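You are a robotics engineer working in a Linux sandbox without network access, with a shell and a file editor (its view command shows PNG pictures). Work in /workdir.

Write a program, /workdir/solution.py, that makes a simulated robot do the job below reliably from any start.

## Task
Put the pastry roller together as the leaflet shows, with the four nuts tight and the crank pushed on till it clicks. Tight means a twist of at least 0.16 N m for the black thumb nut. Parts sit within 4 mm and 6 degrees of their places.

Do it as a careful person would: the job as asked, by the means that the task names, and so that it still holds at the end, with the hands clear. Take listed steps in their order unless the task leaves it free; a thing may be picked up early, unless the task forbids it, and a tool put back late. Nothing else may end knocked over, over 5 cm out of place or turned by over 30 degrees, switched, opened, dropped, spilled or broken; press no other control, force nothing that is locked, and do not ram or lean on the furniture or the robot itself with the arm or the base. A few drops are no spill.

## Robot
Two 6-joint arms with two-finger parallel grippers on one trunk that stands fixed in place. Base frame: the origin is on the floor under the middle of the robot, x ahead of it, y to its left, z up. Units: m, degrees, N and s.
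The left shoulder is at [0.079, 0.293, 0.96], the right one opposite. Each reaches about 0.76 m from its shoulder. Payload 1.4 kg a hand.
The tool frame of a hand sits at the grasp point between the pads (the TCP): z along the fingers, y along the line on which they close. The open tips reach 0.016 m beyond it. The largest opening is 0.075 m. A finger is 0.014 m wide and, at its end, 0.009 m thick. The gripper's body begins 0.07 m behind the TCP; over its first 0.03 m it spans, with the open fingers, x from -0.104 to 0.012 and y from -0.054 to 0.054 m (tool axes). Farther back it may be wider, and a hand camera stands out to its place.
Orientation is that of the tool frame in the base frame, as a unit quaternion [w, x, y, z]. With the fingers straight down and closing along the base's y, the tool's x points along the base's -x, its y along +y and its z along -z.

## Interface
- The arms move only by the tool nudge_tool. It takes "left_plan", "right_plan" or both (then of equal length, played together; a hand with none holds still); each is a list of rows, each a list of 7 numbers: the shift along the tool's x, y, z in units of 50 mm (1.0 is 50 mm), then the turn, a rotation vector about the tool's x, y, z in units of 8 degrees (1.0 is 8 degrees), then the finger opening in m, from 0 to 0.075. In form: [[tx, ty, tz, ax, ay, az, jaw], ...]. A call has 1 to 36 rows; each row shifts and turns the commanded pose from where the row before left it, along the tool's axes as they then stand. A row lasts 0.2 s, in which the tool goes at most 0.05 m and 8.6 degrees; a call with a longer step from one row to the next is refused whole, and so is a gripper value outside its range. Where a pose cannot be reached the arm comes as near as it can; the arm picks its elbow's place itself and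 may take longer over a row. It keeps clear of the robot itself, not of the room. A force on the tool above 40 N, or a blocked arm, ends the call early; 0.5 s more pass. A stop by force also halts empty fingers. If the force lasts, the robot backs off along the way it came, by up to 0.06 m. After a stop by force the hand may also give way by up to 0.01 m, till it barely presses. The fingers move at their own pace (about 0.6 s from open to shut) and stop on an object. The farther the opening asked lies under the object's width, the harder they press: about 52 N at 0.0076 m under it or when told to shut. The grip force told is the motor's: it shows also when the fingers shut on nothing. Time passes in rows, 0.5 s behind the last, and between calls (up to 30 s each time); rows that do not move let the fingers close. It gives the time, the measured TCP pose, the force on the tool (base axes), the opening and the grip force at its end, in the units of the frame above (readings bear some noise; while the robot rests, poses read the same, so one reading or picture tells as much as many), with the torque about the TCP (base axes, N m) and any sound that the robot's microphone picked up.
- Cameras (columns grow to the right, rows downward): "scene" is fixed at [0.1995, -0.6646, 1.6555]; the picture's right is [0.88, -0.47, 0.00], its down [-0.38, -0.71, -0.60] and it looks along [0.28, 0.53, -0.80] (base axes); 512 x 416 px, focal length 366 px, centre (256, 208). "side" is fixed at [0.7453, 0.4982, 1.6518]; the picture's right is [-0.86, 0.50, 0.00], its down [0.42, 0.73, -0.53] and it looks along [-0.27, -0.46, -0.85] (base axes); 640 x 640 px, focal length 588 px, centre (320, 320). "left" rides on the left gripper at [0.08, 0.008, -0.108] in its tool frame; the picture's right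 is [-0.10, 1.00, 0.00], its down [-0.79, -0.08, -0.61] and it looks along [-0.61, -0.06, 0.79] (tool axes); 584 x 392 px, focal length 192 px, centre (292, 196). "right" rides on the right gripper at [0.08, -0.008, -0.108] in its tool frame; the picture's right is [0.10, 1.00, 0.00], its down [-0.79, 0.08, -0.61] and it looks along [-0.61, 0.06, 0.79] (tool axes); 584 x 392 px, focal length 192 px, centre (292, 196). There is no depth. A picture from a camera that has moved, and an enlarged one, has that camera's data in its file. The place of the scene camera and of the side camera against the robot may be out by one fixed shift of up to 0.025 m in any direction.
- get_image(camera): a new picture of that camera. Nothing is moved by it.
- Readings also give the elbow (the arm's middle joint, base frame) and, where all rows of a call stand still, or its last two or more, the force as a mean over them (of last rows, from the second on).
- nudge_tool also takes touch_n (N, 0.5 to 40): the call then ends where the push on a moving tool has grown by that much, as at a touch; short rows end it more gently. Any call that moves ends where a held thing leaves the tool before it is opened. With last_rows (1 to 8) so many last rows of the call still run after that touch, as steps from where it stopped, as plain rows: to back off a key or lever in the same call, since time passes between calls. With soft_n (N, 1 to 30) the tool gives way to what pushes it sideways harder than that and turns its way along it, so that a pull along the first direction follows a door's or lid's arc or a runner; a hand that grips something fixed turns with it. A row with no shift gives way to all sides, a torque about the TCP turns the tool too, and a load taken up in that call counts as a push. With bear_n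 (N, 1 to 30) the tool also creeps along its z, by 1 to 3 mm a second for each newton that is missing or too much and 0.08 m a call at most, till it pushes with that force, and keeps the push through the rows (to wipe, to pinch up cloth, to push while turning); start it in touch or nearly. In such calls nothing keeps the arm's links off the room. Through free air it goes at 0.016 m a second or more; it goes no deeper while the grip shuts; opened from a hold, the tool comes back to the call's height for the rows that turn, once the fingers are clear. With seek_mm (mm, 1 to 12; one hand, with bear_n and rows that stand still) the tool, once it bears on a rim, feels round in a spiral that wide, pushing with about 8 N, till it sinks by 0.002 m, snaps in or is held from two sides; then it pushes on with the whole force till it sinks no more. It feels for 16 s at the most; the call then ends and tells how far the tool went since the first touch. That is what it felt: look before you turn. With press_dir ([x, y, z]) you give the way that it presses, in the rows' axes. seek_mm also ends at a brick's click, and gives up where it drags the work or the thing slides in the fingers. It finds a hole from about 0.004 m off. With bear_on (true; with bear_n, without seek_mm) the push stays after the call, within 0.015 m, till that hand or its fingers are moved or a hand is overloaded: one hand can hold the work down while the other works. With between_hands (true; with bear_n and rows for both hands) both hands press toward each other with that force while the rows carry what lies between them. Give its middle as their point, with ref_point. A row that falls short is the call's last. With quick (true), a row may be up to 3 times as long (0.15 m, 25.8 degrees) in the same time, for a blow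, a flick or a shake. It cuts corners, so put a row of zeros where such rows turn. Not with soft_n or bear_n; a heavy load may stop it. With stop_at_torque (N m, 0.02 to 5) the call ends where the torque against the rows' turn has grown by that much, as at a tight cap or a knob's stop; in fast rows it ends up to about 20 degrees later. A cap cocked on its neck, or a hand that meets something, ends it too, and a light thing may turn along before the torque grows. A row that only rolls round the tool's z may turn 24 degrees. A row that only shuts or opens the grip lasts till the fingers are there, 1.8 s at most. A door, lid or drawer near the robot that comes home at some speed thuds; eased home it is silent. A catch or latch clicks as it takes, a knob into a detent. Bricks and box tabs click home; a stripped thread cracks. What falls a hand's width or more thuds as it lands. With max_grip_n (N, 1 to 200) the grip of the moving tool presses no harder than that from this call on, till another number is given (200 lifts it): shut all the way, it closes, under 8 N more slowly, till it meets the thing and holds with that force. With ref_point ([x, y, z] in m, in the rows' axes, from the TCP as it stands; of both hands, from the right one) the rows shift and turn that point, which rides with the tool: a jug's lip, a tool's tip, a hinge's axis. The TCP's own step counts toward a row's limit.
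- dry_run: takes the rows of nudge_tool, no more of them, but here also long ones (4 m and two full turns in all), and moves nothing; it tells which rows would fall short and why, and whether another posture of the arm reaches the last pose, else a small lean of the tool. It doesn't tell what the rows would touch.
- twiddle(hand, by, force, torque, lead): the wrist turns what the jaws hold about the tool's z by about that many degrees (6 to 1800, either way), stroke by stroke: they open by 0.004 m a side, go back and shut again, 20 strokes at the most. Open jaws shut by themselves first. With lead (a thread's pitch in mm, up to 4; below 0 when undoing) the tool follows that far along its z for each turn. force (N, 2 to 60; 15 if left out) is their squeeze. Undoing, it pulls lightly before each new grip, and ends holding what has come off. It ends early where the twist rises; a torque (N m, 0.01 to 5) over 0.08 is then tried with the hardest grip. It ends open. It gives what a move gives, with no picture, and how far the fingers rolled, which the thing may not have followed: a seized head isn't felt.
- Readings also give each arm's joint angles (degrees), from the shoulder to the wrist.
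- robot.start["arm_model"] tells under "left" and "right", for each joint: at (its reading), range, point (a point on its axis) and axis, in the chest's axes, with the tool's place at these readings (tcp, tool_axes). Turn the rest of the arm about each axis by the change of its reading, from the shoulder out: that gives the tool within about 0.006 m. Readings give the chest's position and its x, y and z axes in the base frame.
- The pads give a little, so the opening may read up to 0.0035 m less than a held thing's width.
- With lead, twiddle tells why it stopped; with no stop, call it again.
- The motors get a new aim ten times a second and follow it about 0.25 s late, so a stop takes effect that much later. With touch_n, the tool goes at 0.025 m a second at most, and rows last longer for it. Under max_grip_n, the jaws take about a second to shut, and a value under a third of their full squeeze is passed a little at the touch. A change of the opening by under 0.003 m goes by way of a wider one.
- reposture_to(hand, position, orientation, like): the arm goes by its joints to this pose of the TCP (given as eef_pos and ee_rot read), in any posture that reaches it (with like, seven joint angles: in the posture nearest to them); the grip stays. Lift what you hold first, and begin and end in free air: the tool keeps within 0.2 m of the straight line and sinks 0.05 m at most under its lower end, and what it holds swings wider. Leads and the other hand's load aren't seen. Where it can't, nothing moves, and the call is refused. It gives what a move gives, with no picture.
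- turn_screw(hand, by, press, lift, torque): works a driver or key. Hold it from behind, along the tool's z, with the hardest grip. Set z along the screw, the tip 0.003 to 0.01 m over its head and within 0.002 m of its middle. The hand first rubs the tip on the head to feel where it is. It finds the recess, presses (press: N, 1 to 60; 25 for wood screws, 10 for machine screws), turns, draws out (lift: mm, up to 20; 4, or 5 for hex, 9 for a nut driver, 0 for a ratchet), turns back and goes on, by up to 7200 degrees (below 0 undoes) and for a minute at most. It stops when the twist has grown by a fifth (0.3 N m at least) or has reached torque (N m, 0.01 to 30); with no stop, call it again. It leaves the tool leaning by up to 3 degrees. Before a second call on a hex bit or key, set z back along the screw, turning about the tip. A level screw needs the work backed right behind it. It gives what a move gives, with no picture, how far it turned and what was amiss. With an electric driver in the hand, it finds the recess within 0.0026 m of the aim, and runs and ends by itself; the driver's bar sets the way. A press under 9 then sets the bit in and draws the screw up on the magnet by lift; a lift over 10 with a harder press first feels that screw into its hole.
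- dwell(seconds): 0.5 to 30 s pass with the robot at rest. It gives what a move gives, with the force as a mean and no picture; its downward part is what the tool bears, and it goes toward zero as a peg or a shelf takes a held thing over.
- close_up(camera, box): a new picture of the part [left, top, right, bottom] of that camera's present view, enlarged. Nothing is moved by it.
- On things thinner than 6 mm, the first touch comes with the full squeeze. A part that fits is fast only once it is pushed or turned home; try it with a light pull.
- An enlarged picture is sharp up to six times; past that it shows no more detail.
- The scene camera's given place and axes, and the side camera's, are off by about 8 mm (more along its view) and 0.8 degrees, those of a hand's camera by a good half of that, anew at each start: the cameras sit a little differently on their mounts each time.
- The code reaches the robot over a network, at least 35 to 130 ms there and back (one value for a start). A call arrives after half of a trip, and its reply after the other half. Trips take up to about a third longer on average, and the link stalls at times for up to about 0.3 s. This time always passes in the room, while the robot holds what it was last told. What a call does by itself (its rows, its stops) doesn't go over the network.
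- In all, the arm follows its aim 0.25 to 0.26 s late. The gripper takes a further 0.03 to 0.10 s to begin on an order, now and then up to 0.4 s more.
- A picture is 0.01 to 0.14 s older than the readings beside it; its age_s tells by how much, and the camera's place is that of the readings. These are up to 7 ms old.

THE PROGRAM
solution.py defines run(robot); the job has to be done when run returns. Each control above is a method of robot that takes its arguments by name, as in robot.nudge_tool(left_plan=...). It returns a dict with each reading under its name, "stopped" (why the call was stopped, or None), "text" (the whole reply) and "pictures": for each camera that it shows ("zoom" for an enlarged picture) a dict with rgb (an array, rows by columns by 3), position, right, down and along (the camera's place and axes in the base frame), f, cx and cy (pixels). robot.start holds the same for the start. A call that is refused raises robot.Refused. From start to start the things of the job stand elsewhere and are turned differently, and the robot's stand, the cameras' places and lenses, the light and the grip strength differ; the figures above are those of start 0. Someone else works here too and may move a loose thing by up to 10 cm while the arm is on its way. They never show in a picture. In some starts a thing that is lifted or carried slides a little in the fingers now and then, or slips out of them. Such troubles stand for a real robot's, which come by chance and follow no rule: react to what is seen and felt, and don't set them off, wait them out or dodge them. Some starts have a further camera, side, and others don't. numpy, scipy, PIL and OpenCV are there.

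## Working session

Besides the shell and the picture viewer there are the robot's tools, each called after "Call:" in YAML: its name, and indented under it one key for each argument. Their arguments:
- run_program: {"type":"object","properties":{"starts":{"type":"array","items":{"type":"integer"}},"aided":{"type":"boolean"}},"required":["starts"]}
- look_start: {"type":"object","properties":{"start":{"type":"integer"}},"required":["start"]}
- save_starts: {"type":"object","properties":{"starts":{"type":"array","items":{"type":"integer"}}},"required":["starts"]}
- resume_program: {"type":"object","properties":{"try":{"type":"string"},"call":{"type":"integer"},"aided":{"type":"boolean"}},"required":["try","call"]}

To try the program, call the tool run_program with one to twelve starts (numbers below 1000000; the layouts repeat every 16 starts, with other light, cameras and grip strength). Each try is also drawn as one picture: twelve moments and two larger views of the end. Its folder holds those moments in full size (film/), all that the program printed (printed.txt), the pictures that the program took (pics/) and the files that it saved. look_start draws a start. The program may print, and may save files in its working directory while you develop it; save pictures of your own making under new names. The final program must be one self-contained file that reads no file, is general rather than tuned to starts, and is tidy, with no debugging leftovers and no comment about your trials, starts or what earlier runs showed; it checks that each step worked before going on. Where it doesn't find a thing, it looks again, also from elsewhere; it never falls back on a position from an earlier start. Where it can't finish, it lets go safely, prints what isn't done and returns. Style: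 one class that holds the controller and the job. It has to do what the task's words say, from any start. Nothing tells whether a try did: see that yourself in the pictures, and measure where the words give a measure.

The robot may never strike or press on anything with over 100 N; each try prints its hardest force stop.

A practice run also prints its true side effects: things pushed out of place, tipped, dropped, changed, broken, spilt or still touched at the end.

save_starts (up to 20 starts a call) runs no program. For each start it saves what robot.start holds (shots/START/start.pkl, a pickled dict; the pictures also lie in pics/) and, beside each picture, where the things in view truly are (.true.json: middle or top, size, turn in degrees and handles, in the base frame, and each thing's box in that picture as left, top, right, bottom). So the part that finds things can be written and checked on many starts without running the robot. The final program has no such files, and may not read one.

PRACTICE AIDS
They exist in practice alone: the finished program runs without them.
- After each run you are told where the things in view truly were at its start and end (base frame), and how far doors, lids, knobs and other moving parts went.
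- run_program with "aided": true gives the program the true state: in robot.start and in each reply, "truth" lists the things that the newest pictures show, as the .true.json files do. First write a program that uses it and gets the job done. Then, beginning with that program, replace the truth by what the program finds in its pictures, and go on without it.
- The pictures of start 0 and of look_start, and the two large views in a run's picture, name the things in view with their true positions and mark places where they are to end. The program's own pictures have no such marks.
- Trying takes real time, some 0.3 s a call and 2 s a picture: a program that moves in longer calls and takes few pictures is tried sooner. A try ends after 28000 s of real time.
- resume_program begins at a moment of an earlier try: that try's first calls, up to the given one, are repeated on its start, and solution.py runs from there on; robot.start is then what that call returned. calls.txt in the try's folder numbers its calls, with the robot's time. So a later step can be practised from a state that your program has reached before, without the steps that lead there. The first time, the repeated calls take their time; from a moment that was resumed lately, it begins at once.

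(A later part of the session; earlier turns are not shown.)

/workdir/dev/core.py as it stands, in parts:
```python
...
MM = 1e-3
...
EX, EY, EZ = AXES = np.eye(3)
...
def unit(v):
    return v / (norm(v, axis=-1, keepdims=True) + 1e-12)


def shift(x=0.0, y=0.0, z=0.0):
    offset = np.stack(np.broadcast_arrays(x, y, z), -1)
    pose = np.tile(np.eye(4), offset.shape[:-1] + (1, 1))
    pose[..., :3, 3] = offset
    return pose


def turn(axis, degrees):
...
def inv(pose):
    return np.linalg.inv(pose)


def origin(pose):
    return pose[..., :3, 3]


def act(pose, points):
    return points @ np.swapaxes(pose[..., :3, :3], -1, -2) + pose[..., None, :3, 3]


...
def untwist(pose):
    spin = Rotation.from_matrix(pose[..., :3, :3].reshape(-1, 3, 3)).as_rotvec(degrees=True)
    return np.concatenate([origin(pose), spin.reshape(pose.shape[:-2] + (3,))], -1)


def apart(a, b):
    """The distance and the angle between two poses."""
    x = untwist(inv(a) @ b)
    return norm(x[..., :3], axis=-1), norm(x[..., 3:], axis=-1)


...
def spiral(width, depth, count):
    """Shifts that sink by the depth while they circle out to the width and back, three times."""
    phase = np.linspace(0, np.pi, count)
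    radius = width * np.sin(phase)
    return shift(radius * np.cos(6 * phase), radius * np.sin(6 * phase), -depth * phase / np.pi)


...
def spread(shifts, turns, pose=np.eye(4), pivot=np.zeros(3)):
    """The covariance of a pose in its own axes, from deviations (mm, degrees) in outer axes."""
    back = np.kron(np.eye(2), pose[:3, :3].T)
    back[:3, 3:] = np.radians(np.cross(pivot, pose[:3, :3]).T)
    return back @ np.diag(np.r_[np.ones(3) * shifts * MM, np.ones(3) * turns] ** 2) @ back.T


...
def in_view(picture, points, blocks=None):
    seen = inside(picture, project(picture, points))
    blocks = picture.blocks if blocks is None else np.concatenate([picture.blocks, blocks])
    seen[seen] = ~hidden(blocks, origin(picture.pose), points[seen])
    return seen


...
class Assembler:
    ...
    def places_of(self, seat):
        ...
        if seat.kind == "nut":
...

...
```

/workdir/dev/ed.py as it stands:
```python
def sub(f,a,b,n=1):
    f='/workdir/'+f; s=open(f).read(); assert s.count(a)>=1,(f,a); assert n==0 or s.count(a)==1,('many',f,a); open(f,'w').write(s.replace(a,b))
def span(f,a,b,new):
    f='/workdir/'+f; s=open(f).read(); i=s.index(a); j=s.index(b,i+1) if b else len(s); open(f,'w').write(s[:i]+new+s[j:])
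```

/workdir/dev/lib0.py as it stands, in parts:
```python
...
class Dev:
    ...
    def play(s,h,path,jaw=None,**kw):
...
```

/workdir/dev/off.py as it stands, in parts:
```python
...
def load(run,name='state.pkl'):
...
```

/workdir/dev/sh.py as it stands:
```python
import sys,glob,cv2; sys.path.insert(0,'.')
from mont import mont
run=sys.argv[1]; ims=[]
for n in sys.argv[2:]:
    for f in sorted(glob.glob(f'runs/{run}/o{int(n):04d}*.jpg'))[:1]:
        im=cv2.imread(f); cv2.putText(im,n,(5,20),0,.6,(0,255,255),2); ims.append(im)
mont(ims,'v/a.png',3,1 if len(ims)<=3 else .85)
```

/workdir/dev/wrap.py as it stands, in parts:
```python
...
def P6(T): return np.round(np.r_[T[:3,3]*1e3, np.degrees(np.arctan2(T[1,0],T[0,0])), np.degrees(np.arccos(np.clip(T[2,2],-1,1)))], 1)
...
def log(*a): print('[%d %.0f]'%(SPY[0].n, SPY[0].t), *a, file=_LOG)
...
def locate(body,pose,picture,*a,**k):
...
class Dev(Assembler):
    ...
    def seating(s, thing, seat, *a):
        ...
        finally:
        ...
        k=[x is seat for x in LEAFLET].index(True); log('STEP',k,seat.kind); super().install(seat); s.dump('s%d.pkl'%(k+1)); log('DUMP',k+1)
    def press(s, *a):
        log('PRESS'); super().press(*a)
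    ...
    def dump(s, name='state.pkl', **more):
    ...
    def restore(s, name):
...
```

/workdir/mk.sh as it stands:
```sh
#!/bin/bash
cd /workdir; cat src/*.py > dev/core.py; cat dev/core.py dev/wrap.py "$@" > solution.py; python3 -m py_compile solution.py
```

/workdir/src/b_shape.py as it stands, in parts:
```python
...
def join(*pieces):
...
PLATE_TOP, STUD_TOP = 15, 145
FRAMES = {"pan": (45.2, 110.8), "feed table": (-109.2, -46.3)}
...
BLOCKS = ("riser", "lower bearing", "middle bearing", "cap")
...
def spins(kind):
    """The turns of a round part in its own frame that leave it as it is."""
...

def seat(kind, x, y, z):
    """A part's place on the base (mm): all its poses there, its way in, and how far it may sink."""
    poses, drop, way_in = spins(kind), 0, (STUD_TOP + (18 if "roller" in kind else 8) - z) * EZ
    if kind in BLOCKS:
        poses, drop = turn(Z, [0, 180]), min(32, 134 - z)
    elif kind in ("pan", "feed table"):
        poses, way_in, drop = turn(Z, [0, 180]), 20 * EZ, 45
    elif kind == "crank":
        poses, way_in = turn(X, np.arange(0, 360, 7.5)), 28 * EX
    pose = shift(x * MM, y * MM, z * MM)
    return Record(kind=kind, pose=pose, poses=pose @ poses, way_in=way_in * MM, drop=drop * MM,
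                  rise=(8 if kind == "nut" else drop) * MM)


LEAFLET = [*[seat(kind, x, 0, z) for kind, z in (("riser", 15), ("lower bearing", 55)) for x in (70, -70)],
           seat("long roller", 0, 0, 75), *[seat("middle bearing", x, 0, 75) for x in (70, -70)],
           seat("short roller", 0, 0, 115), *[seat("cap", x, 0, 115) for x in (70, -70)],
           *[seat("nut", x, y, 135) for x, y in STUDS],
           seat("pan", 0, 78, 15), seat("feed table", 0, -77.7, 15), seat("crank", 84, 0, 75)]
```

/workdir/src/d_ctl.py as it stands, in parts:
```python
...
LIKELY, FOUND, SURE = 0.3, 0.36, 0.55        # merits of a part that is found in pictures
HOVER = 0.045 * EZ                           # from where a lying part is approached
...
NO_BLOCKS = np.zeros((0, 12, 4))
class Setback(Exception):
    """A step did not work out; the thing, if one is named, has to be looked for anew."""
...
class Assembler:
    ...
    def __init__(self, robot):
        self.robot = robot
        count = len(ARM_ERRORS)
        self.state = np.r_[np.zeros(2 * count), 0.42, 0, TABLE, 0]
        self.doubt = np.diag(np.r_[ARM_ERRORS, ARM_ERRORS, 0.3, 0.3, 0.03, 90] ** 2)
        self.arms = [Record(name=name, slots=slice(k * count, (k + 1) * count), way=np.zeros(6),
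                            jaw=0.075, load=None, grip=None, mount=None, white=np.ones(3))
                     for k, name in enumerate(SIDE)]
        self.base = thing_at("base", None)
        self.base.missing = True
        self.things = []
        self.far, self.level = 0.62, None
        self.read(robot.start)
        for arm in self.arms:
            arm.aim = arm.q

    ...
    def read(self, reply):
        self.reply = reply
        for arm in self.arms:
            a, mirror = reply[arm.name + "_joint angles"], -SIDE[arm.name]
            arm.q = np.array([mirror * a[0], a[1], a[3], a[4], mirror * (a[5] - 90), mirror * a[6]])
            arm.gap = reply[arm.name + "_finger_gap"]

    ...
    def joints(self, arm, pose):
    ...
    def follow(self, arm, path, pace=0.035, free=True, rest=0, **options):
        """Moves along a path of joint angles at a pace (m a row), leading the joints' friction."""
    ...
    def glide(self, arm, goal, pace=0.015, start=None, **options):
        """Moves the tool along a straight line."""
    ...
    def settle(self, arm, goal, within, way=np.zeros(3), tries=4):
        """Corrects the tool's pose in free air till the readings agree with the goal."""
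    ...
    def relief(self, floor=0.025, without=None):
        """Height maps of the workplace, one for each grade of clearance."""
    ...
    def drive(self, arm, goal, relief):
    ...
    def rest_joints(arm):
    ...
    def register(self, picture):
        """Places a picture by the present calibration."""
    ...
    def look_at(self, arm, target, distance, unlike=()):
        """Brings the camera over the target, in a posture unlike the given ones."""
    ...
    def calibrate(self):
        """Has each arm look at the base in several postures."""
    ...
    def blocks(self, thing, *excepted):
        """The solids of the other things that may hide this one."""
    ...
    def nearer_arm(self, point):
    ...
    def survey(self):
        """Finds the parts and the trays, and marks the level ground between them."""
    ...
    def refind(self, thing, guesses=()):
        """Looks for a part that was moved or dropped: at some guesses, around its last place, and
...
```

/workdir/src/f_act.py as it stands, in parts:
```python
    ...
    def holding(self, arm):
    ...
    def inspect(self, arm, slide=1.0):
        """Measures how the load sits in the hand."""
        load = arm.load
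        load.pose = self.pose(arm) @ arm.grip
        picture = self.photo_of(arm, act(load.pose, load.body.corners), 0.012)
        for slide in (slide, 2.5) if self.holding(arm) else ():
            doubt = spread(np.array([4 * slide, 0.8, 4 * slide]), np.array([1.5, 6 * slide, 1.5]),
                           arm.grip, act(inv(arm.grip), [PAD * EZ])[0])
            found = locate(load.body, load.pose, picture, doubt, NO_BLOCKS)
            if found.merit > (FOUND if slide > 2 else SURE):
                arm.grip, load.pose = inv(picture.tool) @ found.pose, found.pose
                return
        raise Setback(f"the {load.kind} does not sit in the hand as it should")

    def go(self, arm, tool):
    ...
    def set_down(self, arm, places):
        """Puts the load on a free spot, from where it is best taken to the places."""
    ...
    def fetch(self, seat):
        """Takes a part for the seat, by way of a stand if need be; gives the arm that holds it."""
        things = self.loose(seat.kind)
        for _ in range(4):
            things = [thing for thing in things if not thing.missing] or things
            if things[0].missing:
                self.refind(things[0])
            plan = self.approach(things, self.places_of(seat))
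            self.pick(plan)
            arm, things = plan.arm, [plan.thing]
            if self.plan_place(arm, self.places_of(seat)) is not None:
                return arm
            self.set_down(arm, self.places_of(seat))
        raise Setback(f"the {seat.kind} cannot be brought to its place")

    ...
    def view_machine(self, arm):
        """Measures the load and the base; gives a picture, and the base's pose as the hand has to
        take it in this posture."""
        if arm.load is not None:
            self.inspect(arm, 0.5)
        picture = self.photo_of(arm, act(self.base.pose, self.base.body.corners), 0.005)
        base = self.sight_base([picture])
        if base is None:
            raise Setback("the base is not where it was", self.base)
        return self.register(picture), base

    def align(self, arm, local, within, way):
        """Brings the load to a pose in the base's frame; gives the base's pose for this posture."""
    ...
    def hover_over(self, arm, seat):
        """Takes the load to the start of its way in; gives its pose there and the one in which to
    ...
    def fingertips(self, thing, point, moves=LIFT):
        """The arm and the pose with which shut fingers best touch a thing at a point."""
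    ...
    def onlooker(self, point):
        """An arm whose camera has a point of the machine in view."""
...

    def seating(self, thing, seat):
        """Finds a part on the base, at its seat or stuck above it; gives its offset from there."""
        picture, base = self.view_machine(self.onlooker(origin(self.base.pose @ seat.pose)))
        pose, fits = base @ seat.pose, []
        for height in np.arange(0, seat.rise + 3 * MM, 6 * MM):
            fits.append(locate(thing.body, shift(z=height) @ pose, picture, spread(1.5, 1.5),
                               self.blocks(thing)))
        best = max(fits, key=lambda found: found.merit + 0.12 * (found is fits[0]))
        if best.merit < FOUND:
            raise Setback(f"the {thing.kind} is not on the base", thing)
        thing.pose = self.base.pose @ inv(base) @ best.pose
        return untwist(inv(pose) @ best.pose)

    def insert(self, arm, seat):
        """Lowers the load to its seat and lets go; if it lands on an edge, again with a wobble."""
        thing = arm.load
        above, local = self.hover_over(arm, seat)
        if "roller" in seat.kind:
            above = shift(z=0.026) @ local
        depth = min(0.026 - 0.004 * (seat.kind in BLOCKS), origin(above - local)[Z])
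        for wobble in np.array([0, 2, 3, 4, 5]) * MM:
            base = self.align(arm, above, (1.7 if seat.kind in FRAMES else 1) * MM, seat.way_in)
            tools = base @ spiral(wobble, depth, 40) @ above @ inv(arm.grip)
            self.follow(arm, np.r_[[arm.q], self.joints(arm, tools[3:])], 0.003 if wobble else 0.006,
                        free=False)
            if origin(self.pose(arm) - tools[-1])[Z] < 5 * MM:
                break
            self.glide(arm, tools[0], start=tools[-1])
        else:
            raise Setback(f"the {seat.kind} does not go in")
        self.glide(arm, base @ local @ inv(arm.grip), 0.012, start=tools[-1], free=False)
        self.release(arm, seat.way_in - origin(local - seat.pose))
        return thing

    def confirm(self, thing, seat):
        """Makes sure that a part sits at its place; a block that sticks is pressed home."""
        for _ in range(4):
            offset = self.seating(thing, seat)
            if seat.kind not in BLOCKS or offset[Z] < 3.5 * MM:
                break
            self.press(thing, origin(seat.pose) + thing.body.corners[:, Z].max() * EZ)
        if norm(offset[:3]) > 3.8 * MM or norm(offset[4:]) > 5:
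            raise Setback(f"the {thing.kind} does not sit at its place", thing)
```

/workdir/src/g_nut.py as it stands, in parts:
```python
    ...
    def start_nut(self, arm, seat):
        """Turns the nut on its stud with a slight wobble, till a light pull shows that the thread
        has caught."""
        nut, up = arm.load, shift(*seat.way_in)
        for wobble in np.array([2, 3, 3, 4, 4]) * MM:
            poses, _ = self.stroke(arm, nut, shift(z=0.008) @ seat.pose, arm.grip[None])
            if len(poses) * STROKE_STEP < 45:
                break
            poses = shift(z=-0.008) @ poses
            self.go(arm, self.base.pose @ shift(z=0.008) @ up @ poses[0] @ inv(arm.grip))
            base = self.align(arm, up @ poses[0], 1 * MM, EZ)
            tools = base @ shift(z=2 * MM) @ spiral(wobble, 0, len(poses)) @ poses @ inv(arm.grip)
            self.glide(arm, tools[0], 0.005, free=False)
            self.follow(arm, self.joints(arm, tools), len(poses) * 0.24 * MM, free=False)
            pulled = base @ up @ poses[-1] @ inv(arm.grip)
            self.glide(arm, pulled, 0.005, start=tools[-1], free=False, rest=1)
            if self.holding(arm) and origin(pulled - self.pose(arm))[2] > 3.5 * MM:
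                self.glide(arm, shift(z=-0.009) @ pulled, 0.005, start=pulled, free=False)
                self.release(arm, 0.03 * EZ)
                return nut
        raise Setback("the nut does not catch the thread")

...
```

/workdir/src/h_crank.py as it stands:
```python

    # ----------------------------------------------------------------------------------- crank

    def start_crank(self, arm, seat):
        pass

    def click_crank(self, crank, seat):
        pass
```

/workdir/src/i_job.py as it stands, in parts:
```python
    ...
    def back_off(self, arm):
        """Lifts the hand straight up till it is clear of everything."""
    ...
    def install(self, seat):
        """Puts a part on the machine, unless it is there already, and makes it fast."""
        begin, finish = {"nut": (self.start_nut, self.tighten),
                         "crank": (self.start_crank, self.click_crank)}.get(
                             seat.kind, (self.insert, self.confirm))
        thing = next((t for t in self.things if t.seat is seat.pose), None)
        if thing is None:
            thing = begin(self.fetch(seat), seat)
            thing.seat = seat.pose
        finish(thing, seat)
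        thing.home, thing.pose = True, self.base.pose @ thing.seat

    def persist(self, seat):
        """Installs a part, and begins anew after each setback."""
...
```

Call:
resume_program:
  try: "034_start28"
  call: 352

```text
start 28: the program ran to its end; ended at 583 s after 19 calls; force stops 0; side effects: pr crank is still touched; picture: runs/035_start28/film.png
truly, at the start (base frame, m): pastry roller base middle [0.314, -0.067, 0.812], turned 80.0 degrees; riser block middle [0.341, 0.169, 0.764], turned 53.0 degrees; riser block middle [0.235, 0.353, 0.764], turned -105.0 degrees; lower bearing middle [0.34, 0.235, 0.754], turned -90.0 degrees; lower bearing middle [0.206, 0.097, 0.75], turned -121.0 degrees; middle bearing middle [0.246, 0.163, 0.764], turned 73.0 degrees; middle bearing middle [0.308, 0.493, 0.76], turned -109.0 degrees; bearing cap middle [0.454, 0.384, 0.754], turned -89.0 degrees; bearing cap middle [0.541, -0.02, 0.75], turned 15.0 degrees; long drive roller middle [0.236, -0.367, 0.767], turned 180.0 degrees; short top roller middle [0.311, -0.358, 0.767], turned 180.0 degrees; feed table middle [0.508, -0.275, 0.789], turned 3.0 degrees; flour pan middle [0.39, -0.305, 0.757], turned -90.0 degrees; black thumb nut middle [0.435, 0.337, 0.753], turned -102.0 degrees; black thumb nut middle [0.282, 0.292, 0.753], turned -168.0 degrees; black thumb nut middle [0.224, 0.423, 0.749], turned 77.0 degrees
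truly, at the end (base frame, m): pastry roller base middle [0.314, -0.067, 0.812], turned 80.0 degrees; riser block middle [0.325, 0.001, 0.776], turned 80.0 degrees; riser block middle [0.302, -0.137, 0.776], turned -100.0 degrees; lower bearing middle [0.326, 0.001, 0.806], turned -99.0 degrees; lower bearing middle [0.301, -0.137, 0.806], turned -100.0 degrees; middle bearing middle [0.286, 0.203, 0.764], turned 86.0 degrees; middle bearing middle [0.326, 0.001, 0.836], turned -100.0 degrees; bearing cap middle [0.325, 0.001, 0.866], turned -100.0 degrees; bearing cap middle [0.302, -0.137, 0.863], turned 80.0 degrees; long drive roller middle [0.313, -0.068, 0.816], turned -7.0 degrees; short top roller middle [0.314, -0.074, 0.855], turned -5.0 degrees; feed table middle [0.508, -0.275, 0.789], turned 3.0 degrees; flour pan middle [0.39, -0.305, 0.757], turned -90.0 degrees; black thumb nut middle [0.435, 0.337, 0.753], turned -102.0 degrees; black thumb nut middle [0.282, 0.292, 0.753], turned -168.0 degrees; black thumb nut middle [0.224, 0.423, 0.749], turned 77.0 degrees
```

```bash
cd /workdir && cat runs/035_start28/log.txt; ls runs/035_start28; python3 dev/sh.py 035_start28 $(ls runs/035_start28 | grep hand | cut -c2-5 | sed 's/^0*//')
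```

```text
[1 563] inspect crank pic 1 merit 0.68 score 0.69 share 0.92 gap 20.9 moved [-0.  -0.  -0.1 -0.   0.1  0.1] 
[2 563] base right pic 2 score 0.79 share 0.11 innov [-0.5  0.4 -0.1  0.   0.  -0.1] -> [312.48 -61.62 739.58  80.91] 
[2 563] above [112.   0.  75.   0.   0.] [112.   0.  75.   0.   0.   0.]
[3 564] x 108 True at [108.87  -0.53  73.49] rot [-0.1 -0.  -0. ] F [ 2.33 -0.03 -0.9 ] T [ 0.03 -0.01  0.  ] gap 0.0209
[4 566] x 104 True at [105.15   0.06  74.51] rot [-0.1 -0.  -0.1] F [ 2.99 -0.33 -0.8 ] T [ 0.02 -0.01 -0.05] gap 0.0209
[5 568] x 100 True at [100.91  -0.1   73.46] rot [-0.1 -0.  -0.2] F [ 2.61 -0.49 -0.8 ] T [ 0.03  0.01 -0.  ] gap 0.0209
[6 568] inspect crank pic 6 merit 0.37 score 0.43 share 0.95 gap 20.9 moved [ -1.2   0.3   8.3  -1.5 -15.8   0.9] 
[7 569] x 96 True at [98.92 -1.64 74.71] rot [-0.3 -0.4  0.2] F [ 1.77 -0.32 -0.8 ] T [0.02 0.02 0.01] gap 0.0209
[8 571] x 92 True at [94.6  -0.42 75.99] rot [-0.4 -0.3  0.3] F [ 1.98 -1.   -1.  ] T [ 0.03 -0.01  0.  ] gap 0.0209
[9 572] x 88 True at [90.37 -0.74 75.28] rot [-0.5 -0.3  0.4] F [ 2.37 -0.23 -0.2 ] T [ 0.04  0.02 -0.02] gap 0.0209
[10 572] inspect crank pic 10 merit 0.40 score 0.46 share 0.92 gap 20.9 moved [-12.5   1.1  -0.6   1.1   8.1   0.5] 
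[11 574] x 84 True at [87.23 -1.22 74.93] rot [-0.6 -0.5  0.3] F [ 2.73 -0.57 -0.3 ] T [ 0.01  0.03 -0.01] gap 0.0209
[12 576] x 80 True at [87.75 -1.33 75.14] rot [-0.8 -1.2  0.5] F [ 3.06 -0.12 -1.  ] T [ 0.01  0.04 -0.01] gap 0.0209
[13 577] x 76 True at [86.94 -1.58 75.31] rot [-1.  -2.1  0.5] F [ 3.19  0.31 -1.6 ] T [-0.    0.02  0.03] gap 0.0209
[14 577] inspect crank pic 14 merit 0.26 score 0.33 share 0.91 gap 20.9 moved [-1.   0.3  2.4 -0.3 -2.6 -0.2] FAILED
[15 579]    NOTE heard snap
[15 579] x 72 True at [84.85 -0.79 74.39] rot [-0.9 -2.3  0.3] F [ 3.66 -0.73 -1.6 ] T [ 0.08  0.1  -0.07] gap 0.0209
[16 581] x 68 True at [84.6  -0.49 74.24] rot [-1.1 -3.2  0.5] F [ 4.26 -0.03 -2.3 ] T [ 0.04  0.1  -0.02] gap 0.0209
[17 582] x 64 True at [83.95 -0.61 73.74] rot [-1.  -3.9  0.4] F [ 5.24 -0.47 -1.5 ] T [ 0.04  0.13 -0.03] gap 0.0209
[18 582] inspect crank pic 18 merit 0.33 score 0.41 share 0.92 gap 20.9 moved [  6.6   0.2  -4.1   1.6 -28.1   1.3] FAILED
c2.pkl
calls.txt
film
film.png
log.txt
o0001_hand.jpg
o0006_hand.jpg
o0010_hand.jpg
o0014_hand.jpg
o0018_hand.jpg
pics
printed.txt
shots.txt
solution.py
```

View /workdir/v/a.png

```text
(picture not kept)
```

```bash
cd /workdir && grep -h "NOTE" runs/03[2-5]*/log.txt | sed 's/^\[[0-9 ]*\] *//' | cut -c1-80 | sort | uniq -c | sort -rn | head; grep -n "rise" src/*.py | cut -c1-150; python3 - <<'EOF'
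import pickle
d=pickle.load(open('shots/0/start.pkl','rb')) if __import__('os').path.exists('shots/0/start.pkl') else None
print(d and list(d))
EOF
```

```text
      4 NOTE left hand out of reach, approached as far as the arm can row 1 (row 1: join
      3 NOTE right hand out of reach, approached as far as the arm can row 1 (row 1: joi
      1 NOTE right hand out of reach, approached as far as the arm can row 3 (row 3: joi
      1 NOTE heard snap
src/b_shape.py:206:          "riser": block_shape(40, GREEN, ()),
src/b_shape.py:213:BLOCKS = ("riser", "lower bearing", "middle bearing", "cap")
src/b_shape.py:223:    if kind in ("riser", "middle bearing"):
src/b_shape.py:273:GRIPS = {"riser": block_grips(40), "middle bearing": block_grips(40),
src/b_shape.py:325:                  rise=(8 if kind == "nut" else drop) * MM)
src/b_shape.py:328:LEAFLET = [*[seat(kind, x, 0, z) for kind, z in (("riser", 15), ("lower bearing", 55)) for x in (70, -70)],
src/d_ctl.py:13:KIT = {"cap": 2, "lower bearing": 2, "riser": 2, "pan": 1, "middle bearing": 2, "short roller": 2,
src/d_ctl.py:196:        for rise, pull in zip(*grid((-1, 0, 0.03, 0.06, 0.1, 0.15, 0.21), (0, 0.06))):
src/d_ctl.py:198:            vias[:, 2] = np.maximum(vias[:, 2], min(0.38, ends[:, 2].max() + rise))
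src/d_ctl.py:200:            corners = [ends[0], *(vias if rise >= 0 or pull else []), ends[1]]
src/f_act.py:226:        for height in np.arange(0, seat.rise + 3 * MM, 6 * MM):
src/i_job.py:28:                self.refind(thing, shift(z=np.arange(0, seat.rise + 3 * MM, 10 * MM)) @ place)
['stopped', 'text', 't', 'left_eef_pos', 'left_ee_rot', 'left_contact_force', 'left_torque', 'left_finger_gap', 'left_grasp_force', 'left_joint angles', 'left_elbow', 'right_eef_pos', 'right_ee_rot', 'right_contact_force', 'right_torque', 'right_finger_gap', 'right_grasp_force', 'right_joint angles', 'right_elbow', 'chest position', 'chest axes', 'pictures', 'arm_model']
```

```bash
cd /workdir && python3 - <<'EOF'
import sys; sys.path.insert(0,'dev')
from ed import *
span('src/b_shape.py','def seat(kind','LEAFLET = ','''def seat(kind, x, y, z):
    """A part's place on the base (mm).

    It has all the part's poses there, its way in, how far it may sink by itself, and the poses
    in which it may be found after that.
    """
    poses, drop, way_in = spins(kind), 0, (STUD_TOP + (18 if "roller" in kind else 8) - z) * EZ
    if kind in BLOCKS:
        poses, drop = turn(Z, [0, 180]), min(32, 134 - z)
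    elif kind in FRAMES:
        poses, way_in, drop = turn(Z, [0, 180]), 20 * EZ, 45
    landings = shift(z=np.arange(0, (8 if kind == "nut" else drop) + 3, 6) * MM)
    if kind == "crank":
        poses, way_in = turn(X, np.arange(0, 360, 7.5)), 30 * EX
        landings = poses[::2]
    pose = shift(x * MM, y * MM, z * MM)
    return Record(kind=kind, pose=pose, poses=pose @ poses, way_in=way_in * MM, drop=drop * MM,
                  landings=pose @ landings)


''')
sub('src/d_ctl.py','''        self.far, self.level = 0.62, None
''','''        self.far, self.level, self.clicked = 0.62, None, False
''')
sub('src/d_ctl.py','''        self.reply = reply
''','''        self.reply = reply
        self.clicked |= "snap" in str(reply.get("heard"))
''')
sub('src/f_act.py','found = locate(load.body, load.pose, picture, doubt, NO_BLOCKS)','found = locate(load.body, load.pose, picture, doubt, self.blocks(load))')
sub('src/f_act.py','''        if base is None:
            raise Setback("the base is not where it was", self.base)
        return self.register(picture), base
''','''        if base is None and in_view(picture, act(self.base.pose, self.base.body.skin)).mean() > 0.2:
            raise Setback("the base is not where it was", self.base)
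        return self.register(picture), self.base.pose if base is None else base
''')
span('src/f_act.py','    def seating(self','    def confirm(','''    def seating(self, thing, seat):
        """Finds a part on the base, at its seat or stuck above it; gives its offset from there."""
        picture, base = self.view_machine(self.onlooker(origin(self.base.pose @ seat.pose)))
        doubt = spread(1.5, np.array([6 if seat.kind == "crank" else 1.5, 1.5, 1.5]))
        fits = [locate(thing.body, pose, picture, doubt, self.blocks(thing))
                for pose in base @ seat.landings]
        best = max(fits, key=lambda found: found.merit + 0.12 * (found is fits[0]))
        if best.merit < FOUND:
            raise Setback(f"the {thing.kind} is not on the base", thing)
        thing.pose = self.base.pose @ inv(base) @ best.pose
        return untwist(inv(base @ seat.pose) @ best.pose)

    def enter(self, arm, seat):
        """Takes the load a little way into its seat; if it meets an edge, again with a wobble.

        Gives the tool's pose there, and the one in which to let go.
        """
        above, local = self.hover_over(arm, seat)
        if "roller" in seat.kind:
            above = shift(z=0.026) @ local
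        way, held = unit(seat.way_in), None
        depth = min(0.026 - 0.004 * (seat.kind in BLOCKS), origin(above - local) @ way)
        axes = turn(Y, 90 * way[X])
        for wobble in np.array([0, 2, 3, 4, 5]) * MM:
            base = self.align(arm, above, (1.7 if seat.kind in FRAMES else 1) * MM, way)
            poses = base @ axes @ spiral(wobble, depth, 40) @ inv(axes) @ above
            tools = poses @ inv(arm.grip)
            self.follow(arm, np.r_[[arm.q], self.joints(arm, tools[3:])], 0.003 if wobble else 0.006,
                        free=False)
            if origin(self.pose(arm) @ arm.grip - poses[-1]) @ base[:3, :3] @ way < 5 * MM:
                return tools[-1], base @ local @ inv(arm.grip)
            self.glide(arm, tools[0], start=tools[-1])
        raise Setback(f"the {seat.kind} does not go in")

    def insert(self, arm, seat):
        """Lowers the load to its seat and lets go."""
        entered, seated = self.enter(arm, seat)
        self.glide(arm, seated, 0.012, start=entered, free=False)
        top = self.base.pose @ shift(*seat.way_in) @ seat.pose
        self.release(arm, origin(top - seated @ arm.grip)[Z] * EZ)

''')
sub('src/f_act.py','way, held = unit(seat.way_in), None','way = unit(seat.way_in)')
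sub('src/g_nut.py','''                self.release(arm, 0.03 * EZ)
                return nut
''','''                return self.release(arm, 0.03 * EZ)
''')
open('src/h_crank.py','w').write('''
    # ----------------------------------------------------------------------------------- crank

    def push_crank(self, arm, start):
        """Pushes along the shaft, ever harder, till a click is heard; gives the last aim."""
        step = shift(*self.base.pose[:3, X] * -6 * MM)
        for _ in range(8):
            if self.clicked or not self.glide(arm, step @ start, 0.004, start, free=False, rest=1):
                break
            start = step @ start
        return start

    def start_crank(self, arm, seat):
        """Slides the crank on the shaft and pushes it home; the roller is then drawn back to the
        middle of its play."""
        self.clicked = False
        entered, seated = self.enter(arm, seat)
        self.glide(arm, seated, 0.006, self.push_crank(arm, entered), free=False, rest=1)
        self.release(arm, HOVER)

    def click_crank(self, crank, seat):
        """Makes sure that the crank is on; if it has not clicked, the finger tips push its hub."""
        middle = origin(self.base.pose @ seat.pose @ shift(0.04))
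        for _ in range(3):
            self.look_at(self.nearer_arm(middle), middle, 0.26)
            offset = self.seating(crank, seat)
            if self.clicked:
                return
            behind = origin(self.base.pose @ seat.pose @ shift(offset[X] + 0.036, 0, -0.006))
            moves = shift(*np.array([np.zeros(3), HOVER, -0.025 * self.base.pose[:3, X]]).T)
            arm, tool = self.fingertips(crank, behind, moves)
            self.go(arm, shift(*HOVER) @ tool)
            self.settle(arm, tool, 2 * MM)
            self.glide(arm, tool, start=self.push_crank(arm, tool))
            self.glide(arm, shift(*HOVER) @ tool)
        raise Setback("the crank does not click")
''')
sub('src/i_job.py','self.refind(thing, shift(z=np.arange(0, seat.rise + 3 * MM, 10 * MM)) @ place)','self.refind(thing, self.base.pose @ seat.landings)')
sub('src/i_job.py','''            thing = begin(self.fetch(seat), seat)
''','''            arm = self.fetch(seat)
            thing = arm.load
            begin(arm, seat)
''')
open('src/i_job.py','a').write('''
    def retire(self):
        """Puts down what the hands hold, and takes them away from the machine."""
        for arm in self.arms:
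            self.back_off(arm)
            if self.holding(arm):
                try:
                    self.set_down(arm, self.places_of(seat_for(arm.load.kind)))
                except Setback:
                    self.glide(arm, shift(z=-0.25) @ self.pose(arm), free=False, touch_n=8)
                    self.release(arm, HOVER)
        for arm in self.arms:
            self.drive(arm, self.rest_joints(arm), self.relief())

    def work(self):
        """Does the whole job, or says what is left of it."""
        steps = list(LEAFLET)
        try:
            self.calibrate()
            self.survey()
            while steps:
                self.persist(steps[0])
                del steps[0]
        except (Setback, self.robot.Refused) as error:
            print(f"Stopped because {error}. Not fitted:", ", ".join(step.kind for step in steps))
        self.retire()
''')
sub('src/i_job.py','self.places_of(seat_for(arm.load.kind)))','self.places_of(\n                        next(seat for seat in LEAFLET if seat.kind == arm.load.kind)))')
EOF
cat > dev/c3.py <<'EOF'
def run(robot):
    a=Dev(robot); a.restore('/workdir/runs/023_start28/nut.pkl'); a.read(robot.start)
    try:
        for arm in a.arms:
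            if arm.load is not None: a.set_down(arm,a.places_of(LEAFLET[10]))
        a.persist(LEAFLET[-1])
        for k in (4,7): a.seating([t for t in a.things if t.seat is LEAFLET[k].pose][0],LEAFLET[k])
        a.retire()
    except Exception: print(traceback.format_exc()[-300:]); a.dump()
EOF
python3 - <<'EOF'
import sys; sys.path.insert(0,'/workdir/dev')
from ed import *
sub('dev/wrap.py','''    def press(s, *a):''','''    def push_crank(s, arm, start):
        r=super().push_crank(arm,start); log('PUSH',s.clicked,'%.0f mm'%(apart(start,r)[0]*1e3),'F',s.base.pose[:3,:3].T@s.reply[arm.name+'_contact_force']); return r
    def release(s, arm, way):
        log('  release',arm.load.kind,P6(inv(s.base.pose)@s.pose(arm)@arm.grip)); super().release(arm,way)
    def press(s, *a):''')
EOF
./mk.sh dev/c3.py
```

```text
(no output)
```

Call:
resume_program:
  try: "023_start28"
  call: 311

```text
start 28: the program ran to its end; ended at 681 s after 126 calls; force stops 0; side effects: none; picture: runs/036_start28/film.png
truly, at the start (base frame, m): pastry roller base middle [0.314, -0.067, 0.812], turned 80.0 degrees; riser block middle [0.341, 0.169, 0.764], turned 53.0 degrees; riser block middle [0.235, 0.353, 0.764], turned -105.0 degrees; lower bearing middle [0.34, 0.235, 0.754], turned -90.0 degrees; lower bearing middle [0.206, 0.097, 0.75], turned -121.0 degrees; middle bearing middle [0.246, 0.163, 0.764], turned 73.0 degrees; middle bearing middle [0.308, 0.493, 0.76], turned -109.0 degrees; bearing cap middle [0.454, 0.384, 0.754], turned -89.0 degrees; bearing cap middle [0.541, -0.02, 0.75], turned 15.0 degrees; long drive roller middle [0.236, -0.367, 0.767], turned 180.0 degrees; short top roller middle [0.311, -0.358, 0.767], turned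 180.0 degrees; feed table middle [0.508, -0.275, 0.789], turned 3.0 degrees; flour pan middle [0.39, -0.305, 0.757], turned -90.0 degrees; black thumb nut middle [0.435, 0.337, 0.753], turned -102.0 degrees; black thumb nut middle [0.282, 0.292, 0.753], turned -168.0 degrees; black thumb nut middle [0.224, 0.423, 0.749], turned 77.0 degrees
truly, at the end (base frame, m): pastry roller base middle [0.314, -0.067, 0.812], turned 80.0 degrees; riser block middle [0.325, 0.001, 0.776], turned 80.0 degrees; riser block middle [0.302, -0.137, 0.776], turned -100.0 degrees; lower bearing middle [0.326, 0.001, 0.806], turned -99.0 degrees; lower bearing middle [0.301, -0.137, 0.806], turned -100.0 degrees; middle bearing middle [0.286, 0.203, 0.764], turned 86.0 degrees; middle bearing middle [0.326, 0.002, 0.836], turned -100.0 degrees; bearing cap middle [0.326, 0.001, 0.866], turned -100.0 degrees; bearing cap middle [0.302, -0.137, 0.863], turned 80.0 degrees; long drive roller middle [0.314, -0.067, 0.816], turned -10.0 degrees; short top roller middle [0.312, -0.073, 0.855], turned 168.0 degrees; feed table middle [0.508, -0.275, 0.789], turned 3.0 degrees; flour pan middle [0.39, -0.305, 0.757], turned -90.0 degrees; black thumb nut middle [0.435, 0.337, 0.753], turned -102.0 degrees; black thumb nut middle [0.282, 0.292, 0.753], turned -168.0 degrees; black thumb nut middle [0.224, 0.423, 0.749], turned 77.0 degrees
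[79] the crank does not go in
[91] the fingers did not close on the crank
,*a); log('SEATED',thing.kind,S6(r),'merits',np.array([f.merit for f in LASTLOCS])); return r
           ~~~~~~~~~~~~~~~^^^^^^^^^^^^^^^
  File "solution.py", line 1714, in seating
    raise Setback(f"the {thing.kind} is not on the base", thing)
<run_path>.Setback: the long roller is not on the base
```

```bash
cd /workdir && cat runs/036_start28/log.txt | cut -c1-190; ls runs/036_start28 | grep jpg | tr '\n' ' '
```

```text
[2 519]   release nut [ 153.5 -109.8   -0.3   24.     0.2]
[5 522] sight nut pic 5 merit 0.06 score 0.08 share 1.00 moved [-2.7  3.2 -0.1  0.2  0.3  0. ] FAILED
[5 522] STEP 16 crank
[9 531] sight crank pic 9 merit 0.57 score 0.57 share 1.00 moved [ 3.4 -2.3  0.1 -0.8 -1.3 -0.4] 
[9 531] sight pan pic 9 merit 0.51 score 0.78 share 0.19 moved [-0.2 -0.9 -0.2  0.1 -0.2  0.4] FAILED
[9 531] PICK crank right cost 5.6 skew 0 gap 42 tool [ 452.1 -440.3  767.4   91.7  168.7] grip [42.8 50.  10.9]
[12 534]   settle 1 [-0.6  2.7 -2.7 -0.1 -0.2 -0.1] -> [-1.6  2.1 -1.1 -0.6 -0.1  0.1]
[13 536]   shut 21.0
[15 537] inspect crank pic 15 merit 0.59 score 0.60 share 0.92 gap 21.0 moved [ 0.4 -0.1 -0.   0.6 -0.7 -1.8] 
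[17 546] inspect crank pic 17 merit 0.68 score 0.68 share 0.91 gap 21.0 moved [-0.3 -0.2 -0.2 -0.5  0.5  0.4] 
[18 546] base right pic 18 score 0.74 share 0.10 innov [-1.4 -0.1  0.2  0.  -0.  -0. ] -> [312.45 -61.38 739.44  80.9 ] 
[22 550]   settle 4 [-2.4 -0.6 -7.3 -0.2  0.6  0.5] -> [-0.4  0.8 -1.   0.1 -0.1 -0.1]
[23 550] inspect crank pic 23 merit 0.67 score 0.67 share 0.92 gap 21.0 moved [-0.1 -0.1  0.1 -0.2  0.1  0.1] 
[24 550] base right pic 24 score 0.79 share 0.11 innov [-0.1  1.2  1.1 -0.  -0.   0. ] -> [312.34 -61.4  739.53  80.95] 
[27 553] inspect crank pic 27 merit 0.67 score 0.67 share 0.92 gap 21.0 moved [ 0.   0.   0.   0.  -0.1  0. ] 
[28 553] base right pic 28 score 0.79 share 0.12 innov [-1.1  0.4  0.   0.  -0.  -0. ] -> [312.35 -61.6  739.65  80.96] 
[32 557]   settle 4 [ 1.7 -0.9 -2.2 -0.1 -0.2 -0. ] -> [ 1.7  0.9  1.7 -0.2  0.5 -0.2]
[33 557] inspect crank pic 33 merit 0.67 score 0.67 share 0.92 gap 21.0 moved [ 0.   0.1  0.1  0.2 -0.1  0. ] 
[34 557] base right pic 34 score 0.75 share 0.13 innov [ 0.2  0.4  0.6 -0.  -0.   0. ] -> [312.28 -61.57 739.65  80.97] 
[38 561]   settle 4 [ 2.8  0.7  2.3  0.   0.4 -0.1] -> [ 1.3 -0.4 -0.6  0.1  0.3  0.1]
[39 561] inspect crank pic 39 merit 0.66 score 0.67 share 0.92 gap 21.0 moved [-0.  -0.  -0.  -0.1  0.1  0.1] 
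[40 561] base right pic 40 score 0.76 share 0.12 innov [-0.4 -0.6  0.4  0.1 -0.  -0. ] -> [312.41 -61.66 739.63  80.95] 
[43 566] inspect crank pic 43 merit 0.66 score 0.66 share 0.92 gap 21.0 moved [-0.  -0.  -0.1 -0.1  0.2  0.1] 
[44 566] base right pic 44 score 0.79 share 0.09 innov [ 0.4  0.7  0.1 -0.   0.  -0. ] -> [312.32 -61.54 739.64  80.97] 
[48 570]   settle 4 [-2.  -2.2 -2.4 -0.5 -0.1 -0. ] -> [-2.3  0.3  1.6  0.2 -0.6 -0.1]
[49 570] inspect crank pic 49 merit 0.64 score 0.65 share 0.92 gap 20.9 moved [-0.1 -0.  -0.  -0.1  0.1  0.1] 
[50 570] base right pic 50 score 0.76 share 0.10 innov [-0.1  1.  -0.2  0.  -0.  -0. ] -> [312.17 -61.53 739.66  80.98] 
[54 574]   settle 4 [-2.8 -0.1  1.4  0.2 -0.5  0. ] -> [-1.5 -0.5 -2.1  0.1 -0.3 -0. ]
[55 574] inspect crank pic 55 merit 0.66 score 0.67 share 0.91 gap 20.9 moved [ 0.  -0.   0.   0.  -0.1  0. ] 
[56 574] base right pic 56 score 0.78 share 0.11 innov [-0.1  0.  -0.   0.  -0.  -0. ] -> [312.19 -61.54 739.67  80.98] 
[60 578]   settle 4 [-1.5  0.2 -1.9  0.2 -0.4 -0. ] -> [ 0.  -0.2 -0.2  0.1  0.   0.1]
[61 578] inspect crank pic 61 merit 0.66 score 0.67 share 0.91 gap 20.9 moved [ 0.   0.   0.1  0.2 -0.1  0. ] 
[62 578] base right pic 62 score 0.75 share 0.11 innov [-0.5 -0.6  0.1  0.   0.  -0. ] -> [312.31 -61.65 739.66  80.97] 
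[65 584] inspect crank pic 65 merit 0.66 score 0.67 share 0.92 gap 20.9 moved [-0.1 -0.   0.   0.1  0.   0.1] 
[66 584] base right pic 66 score 0.79 share 0.10 innov [ 0.2  0.6  0.4 -0.   0.  -0. ] -> [312.22 -61.57 739.65  80.98] 
[67 585]   settle 1 [-1.3 -1.9 -0.6 -0.1 -0.2  0. ] -> [-1.5 -0.4 -0.5 -0.1 -0.2 -0.3]
[68 585] inspect crank pic 68 merit 0.65 score 0.65 share 0.92 gap 20.9 moved [-0.  -0.  -0.  -0.1  0.1  0. ] 
[69 585] base right pic 69 score 0.79 share 0.10 innov [ 0.4  0.2  0.3 -0.  -0.   0. ] -> [312.16 -61.5  739.65  81.  ] 
[72 592] inspect crank pic 72 merit 0.66 score 0.66 share 0.92 gap 20.9 moved [ 0.1  0.   0.1  0.2 -0.2 -0. ] 
[73 592] base right pic 73 score 0.76 share 0.13 innov [-0.   0.6 -0.1  0.   0.  -0. ] -> [312.07 -61.45 739.65  81.  ] 
[75 594]   settle 2 [3.4 1.7 1.9 0.1 0.2 0.3] -> [ 0.1  0.7 -0.2  0.   0.  -0.1]
[76 594] inspect crank pic 76 merit 0.66 score 0.67 share 0.92 gap 20.9 moved [-0.  -0.  -0.1 -0.1  0.1  0. ] 
[77 594] base right pic 77 score 0.79 share 0.11 innov [-0.4  0.3 -0.1 -0.   0.   0. ] -> [312.   -61.5  739.64  81.02] 
[79 601] SETBACK the crank does not go in
[81 608]   release crank [ -60.5 -187.4   12.5  -35.9    1.6]
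[84 611] sight crank pic 84 merit 0.64 score 0.75 share 1.00 moved [-2.   1.8 -0.2 -0.9 -1.6  0.5] 
[84 611] STEP 16 crank
[87 614] sight crank pic 87 merit 0.63 score 0.73 share 1.00 moved [ 0.1  1.6 -0.2 -0.7 -0.3  0.2] 
[87 614] PICK crank right cost 4.9 skew 0 gap 42 tool [ 479.7  -83.2  761.2 -133.7  170. ] grip [42.8 50.  10.9]
[91 619] SETBACK the fingers did not close on the crank
[97 628] search crank 3 [ 486.8 -149.4  749.5   45.8    4.4] 0.56
[97 628] REFIND crank [ 486.3 -149.   752.1   45.8    4. ] -> [ 486.  -151.1  752.4   45.     3.5] 
[97 628] STEP 16 crank
[100 637] sight crank pic 100 merit 0.64 score 0.73 share 1.00 moved [ 1.8  1.8 -0.2 -0.8 -1.7  0.4] 
[100 637] PICK crank right cost 5.3 skew 0 gap 42 tool [ 479.6  -82.8  760.8 -133.9  169.6] grip [42.8 50.  10.9]
[102 640]   settle 0 [-0.9 -0.  -0.3  0.2  0.2 -0.1] -> [-0.9 -0.  -0.3  0.2  0.2 -0.1]
[103 642]   shut 21.2
[105 643] inspect crank pic 105 merit 0.57 score 0.66 share 0.94 gap 21.2 moved [ 1.6 -0.1 -1.3  0.9 -0.5 -2.1] 
[107 648] inspect crank pic 107 merit 0.67 score 0.68 share 0.94 gap 21.2 moved [-0.2  0.   0.   0.2  0.3  0.3] 
[108 648] base right pic 108 score 0.74 share 0.07 innov [-0.6 -1.  -0.2 -0.  -0.  -0.1] -> [312.   -61.5  739.64  81.02] FAILED
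[111 651]   settle 3 [ -3.1   1.9 -11.1   1.3   0.    0.1] -> [ 0.  -0.1  0.7 -0.2 -0.   0.1]
[112 651] inspect crank pic 112 merit 0.64 score 0.64 share 0.94 gap 21.2 moved [-0.  -0.1  0.1 -0.  -0.1  0. ] 
[113 651] base right pic 113 score 0.75 share 0.07 innov [ 0.1 -0.2  0.5  0.  -0.  -0. ] -> [312.   -61.5  739.64  81.02] FAILED
[117 657]    NOTE heard snap
[117 657] PUSH True 18 mm F [ 5.54 -0.44 -1.1 ]
[118 659]   release crank [85.9 -0.3 74.9  0.4  7.4]
[123 672] base left pic 123 score 0.44 share 0.76 innov [-1.1 -0.2  0.5  0.1 -0.2 -0.1] -> [312.08 -62.21 739.58  80.92] 
[123 672] SEATED crank [   2.3   -0.6    0.5 -113.9   -0.2    0.5] merits [0.47 0.45 0.44 0.46 0.64 0.61 0.5  0.44 0.42 0.43 0.43 0.43]
[123 672] DUMP 17
[126 680] base right pic 126 score 0.53 share 0.71 innov [0.3 0.5 0.9 0.  0.2 0.2] -> [312.29 -61.73 739.66  81.  ] 
o0005_sight.jpg o0009_sight.jpg o0015_hand.jpg o0017_hand.jpg o0023_hand.jpg o0027_hand.jpg o0033_hand.jpg o0039_hand.jpg o0043_hand.jpg o0049_hand.jpg o0055_hand.jpg o0061_hand.jpg o0065_hand.jpg o0068_hand.jpg o0072_hand.jpg o0076_hand.jpg o0084_sight.jpg o0087_sight.jpg o0100_sight.jpg o0105_hand.jpg o0107_hand.jpg o0108_base.jpg o0112_hand.jpg o0113_base.jpg o0123_base.jpg o0123_seat.jpg o0126_seat.jpg 
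```

```bash
cd /workdir && python3 - <<'EOF'
import sys; sys.path.insert(0,'/workdir/dev')
from ed import *
sub('dev/wrap.py','''    def press(s, *a):''','''    def enter(s, arm, seat):
        s.entering=True
        try: return super().enter(arm,seat)
        finally: s.entering=False
    def view_machine(s, arm):
        r=super().view_machine(arm); s.seen=r[1]; return r
    def follow(s, arm, path, *a, **k):
        r=super().follow(arm,path,*a,**k)
        if getattr(s,'entering',0) and k.get('free') is False:
            log('  ENTER',r,'aim',P6(inv(s.seen)@s.pose(arm,path[-1])@arm.grip),'at',P6(inv(s.seen)@s.pose(arm)@arm.grip),'F',s.seen[:3,:3].T@s.reply[arm.name+'_contact_force'])
        return r
    def press(s, *a):''')
EOF
python3 dev/sh.py 036_start28 23 27 108 123 126 100; ./mk.sh dev/c3.py; grep -n "" runs/036_start28/calls.txt | sed -n '334,340p'
```

```text
334:334 549.8 s close_up
335:335 550.1 s get_image
336:336 552.0 s nudge_tool
337:337 553.1 s nudge_tool
338:338 553.2 s close_up
339:339 553.5 s get_image
340:340 554.6 s nudge_tool
```

View /workdir/v/a.png

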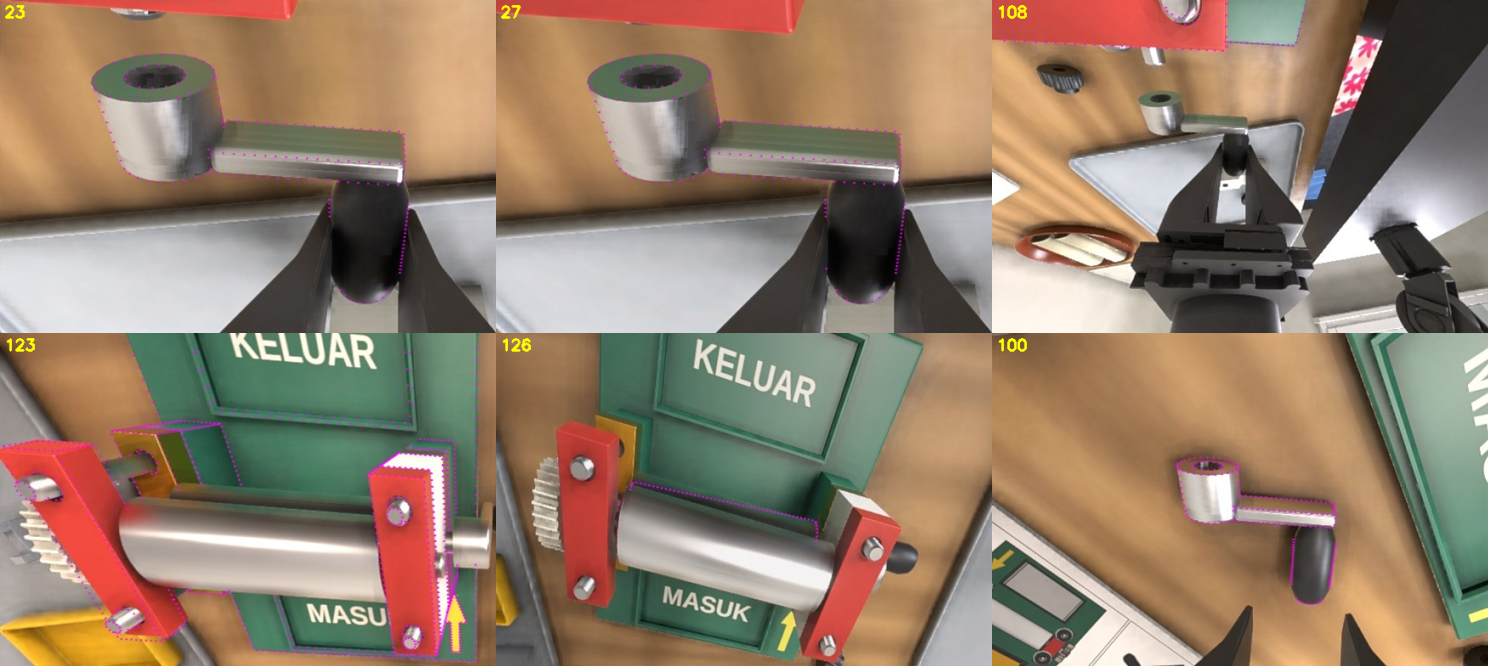

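Call:
resume_program:
  try: "023_start28"
  call: 311

```text
start 28: the program ran to its end; ended at 599 s after 64 calls; force stops 0; side effects: none; picture: runs/037_start28/film.png
truly, at the start (base frame, m): pastry roller base middle [0.314, -0.067, 0.812], turned 80.0 degrees; riser block middle [0.341, 0.169, 0.764], turned 53.0 degrees; riser block middle [0.235, 0.353, 0.764], turned -105.0 degrees; lower bearing middle [0.34, 0.235, 0.754], turned -90.0 degrees; lower bearing middle [0.206, 0.097, 0.75], turned -121.0 degrees; middle bearing middle [0.246, 0.163, 0.764], turned 73.0 degrees; middle bearing middle [0.308, 0.493, 0.76], turned -109.0 degrees; bearing cap middle [0.454, 0.384, 0.754], turned -89.0 degrees; bearing cap middle [0.541, -0.02, 0.75], turned 15.0 degrees; long drive roller middle [0.236, -0.367, 0.767], turned 180.0 degrees; short top roller middle [0.311, -0.358, 0.767], turned 180.0 degrees; feed table middle [0.508, -0.275, 0.789], turned 3.0 degrees; flour pan middle [0.39, -0.305, 0.757], turned -90.0 degrees; black thumb nut middle [0.435, 0.337, 0.753], turned -102.0 degrees; black thumb nut middle [0.282, 0.292, 0.753], turned -168.0 degrees; black thumb nut middle [0.224, 0.423, 0.749], turned 77.0 degrees
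truly, at the end (base frame, m): pastry roller base middle [0.314, -0.067, 0.812], turned 80.0 degrees; riser block middle [0.325, 0.001, 0.776], turned 80.0 degrees; riser block middle [0.302, -0.137, 0.776], turned -100.0 degrees; lower bearing middle [0.326, 0.001, 0.806], turned -99.0 degrees; lower bearing middle [0.301, -0.137, 0.806], turned -100.0 degrees; middle bearing middle [0.286, 0.203, 0.764], turned 86.0 degrees; middle bearing middle [0.325, 0.002, 0.836], turned -100.0 degrees; bearing cap middle [0.325, 0.001, 0.866], turned -100.0 degrees; bearing cap middle [0.302, -0.137, 0.864], turned 80.0 degrees; long drive roller middle [0.313, -0.067, 0.816], turned -10.0 degrees; short top roller middle [0.312, -0.073, 0.855], turned 169.0 degrees; feed table middle [0.508, -0.275, 0.789], turned 3.0 degrees; flour pan middle [0.39, -0.305, 0.757], turned -90.0 degrees; black thumb nut middle [0.435, 0.337, 0.753], turned -102.0 degrees; black thumb nut middle [0.282, 0.292, 0.753], turned -168.0 degrees; black thumb nut middle [0.224, 0.423, 0.749], turned 77.0 degrees
,*a); log('SEATED',thing.kind,S6(r),'merits',np.array([f.merit for f in LASTLOCS])); return r
           ~~~~~~~~~~~~~~~^^^^^^^^^^^^^^^
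  File "solution.py", line 1714, in seating
    raise Setback(f"the {thing.kind} is not on the base", thing)
<run_path>.Setback: the long roller is not on the base
```

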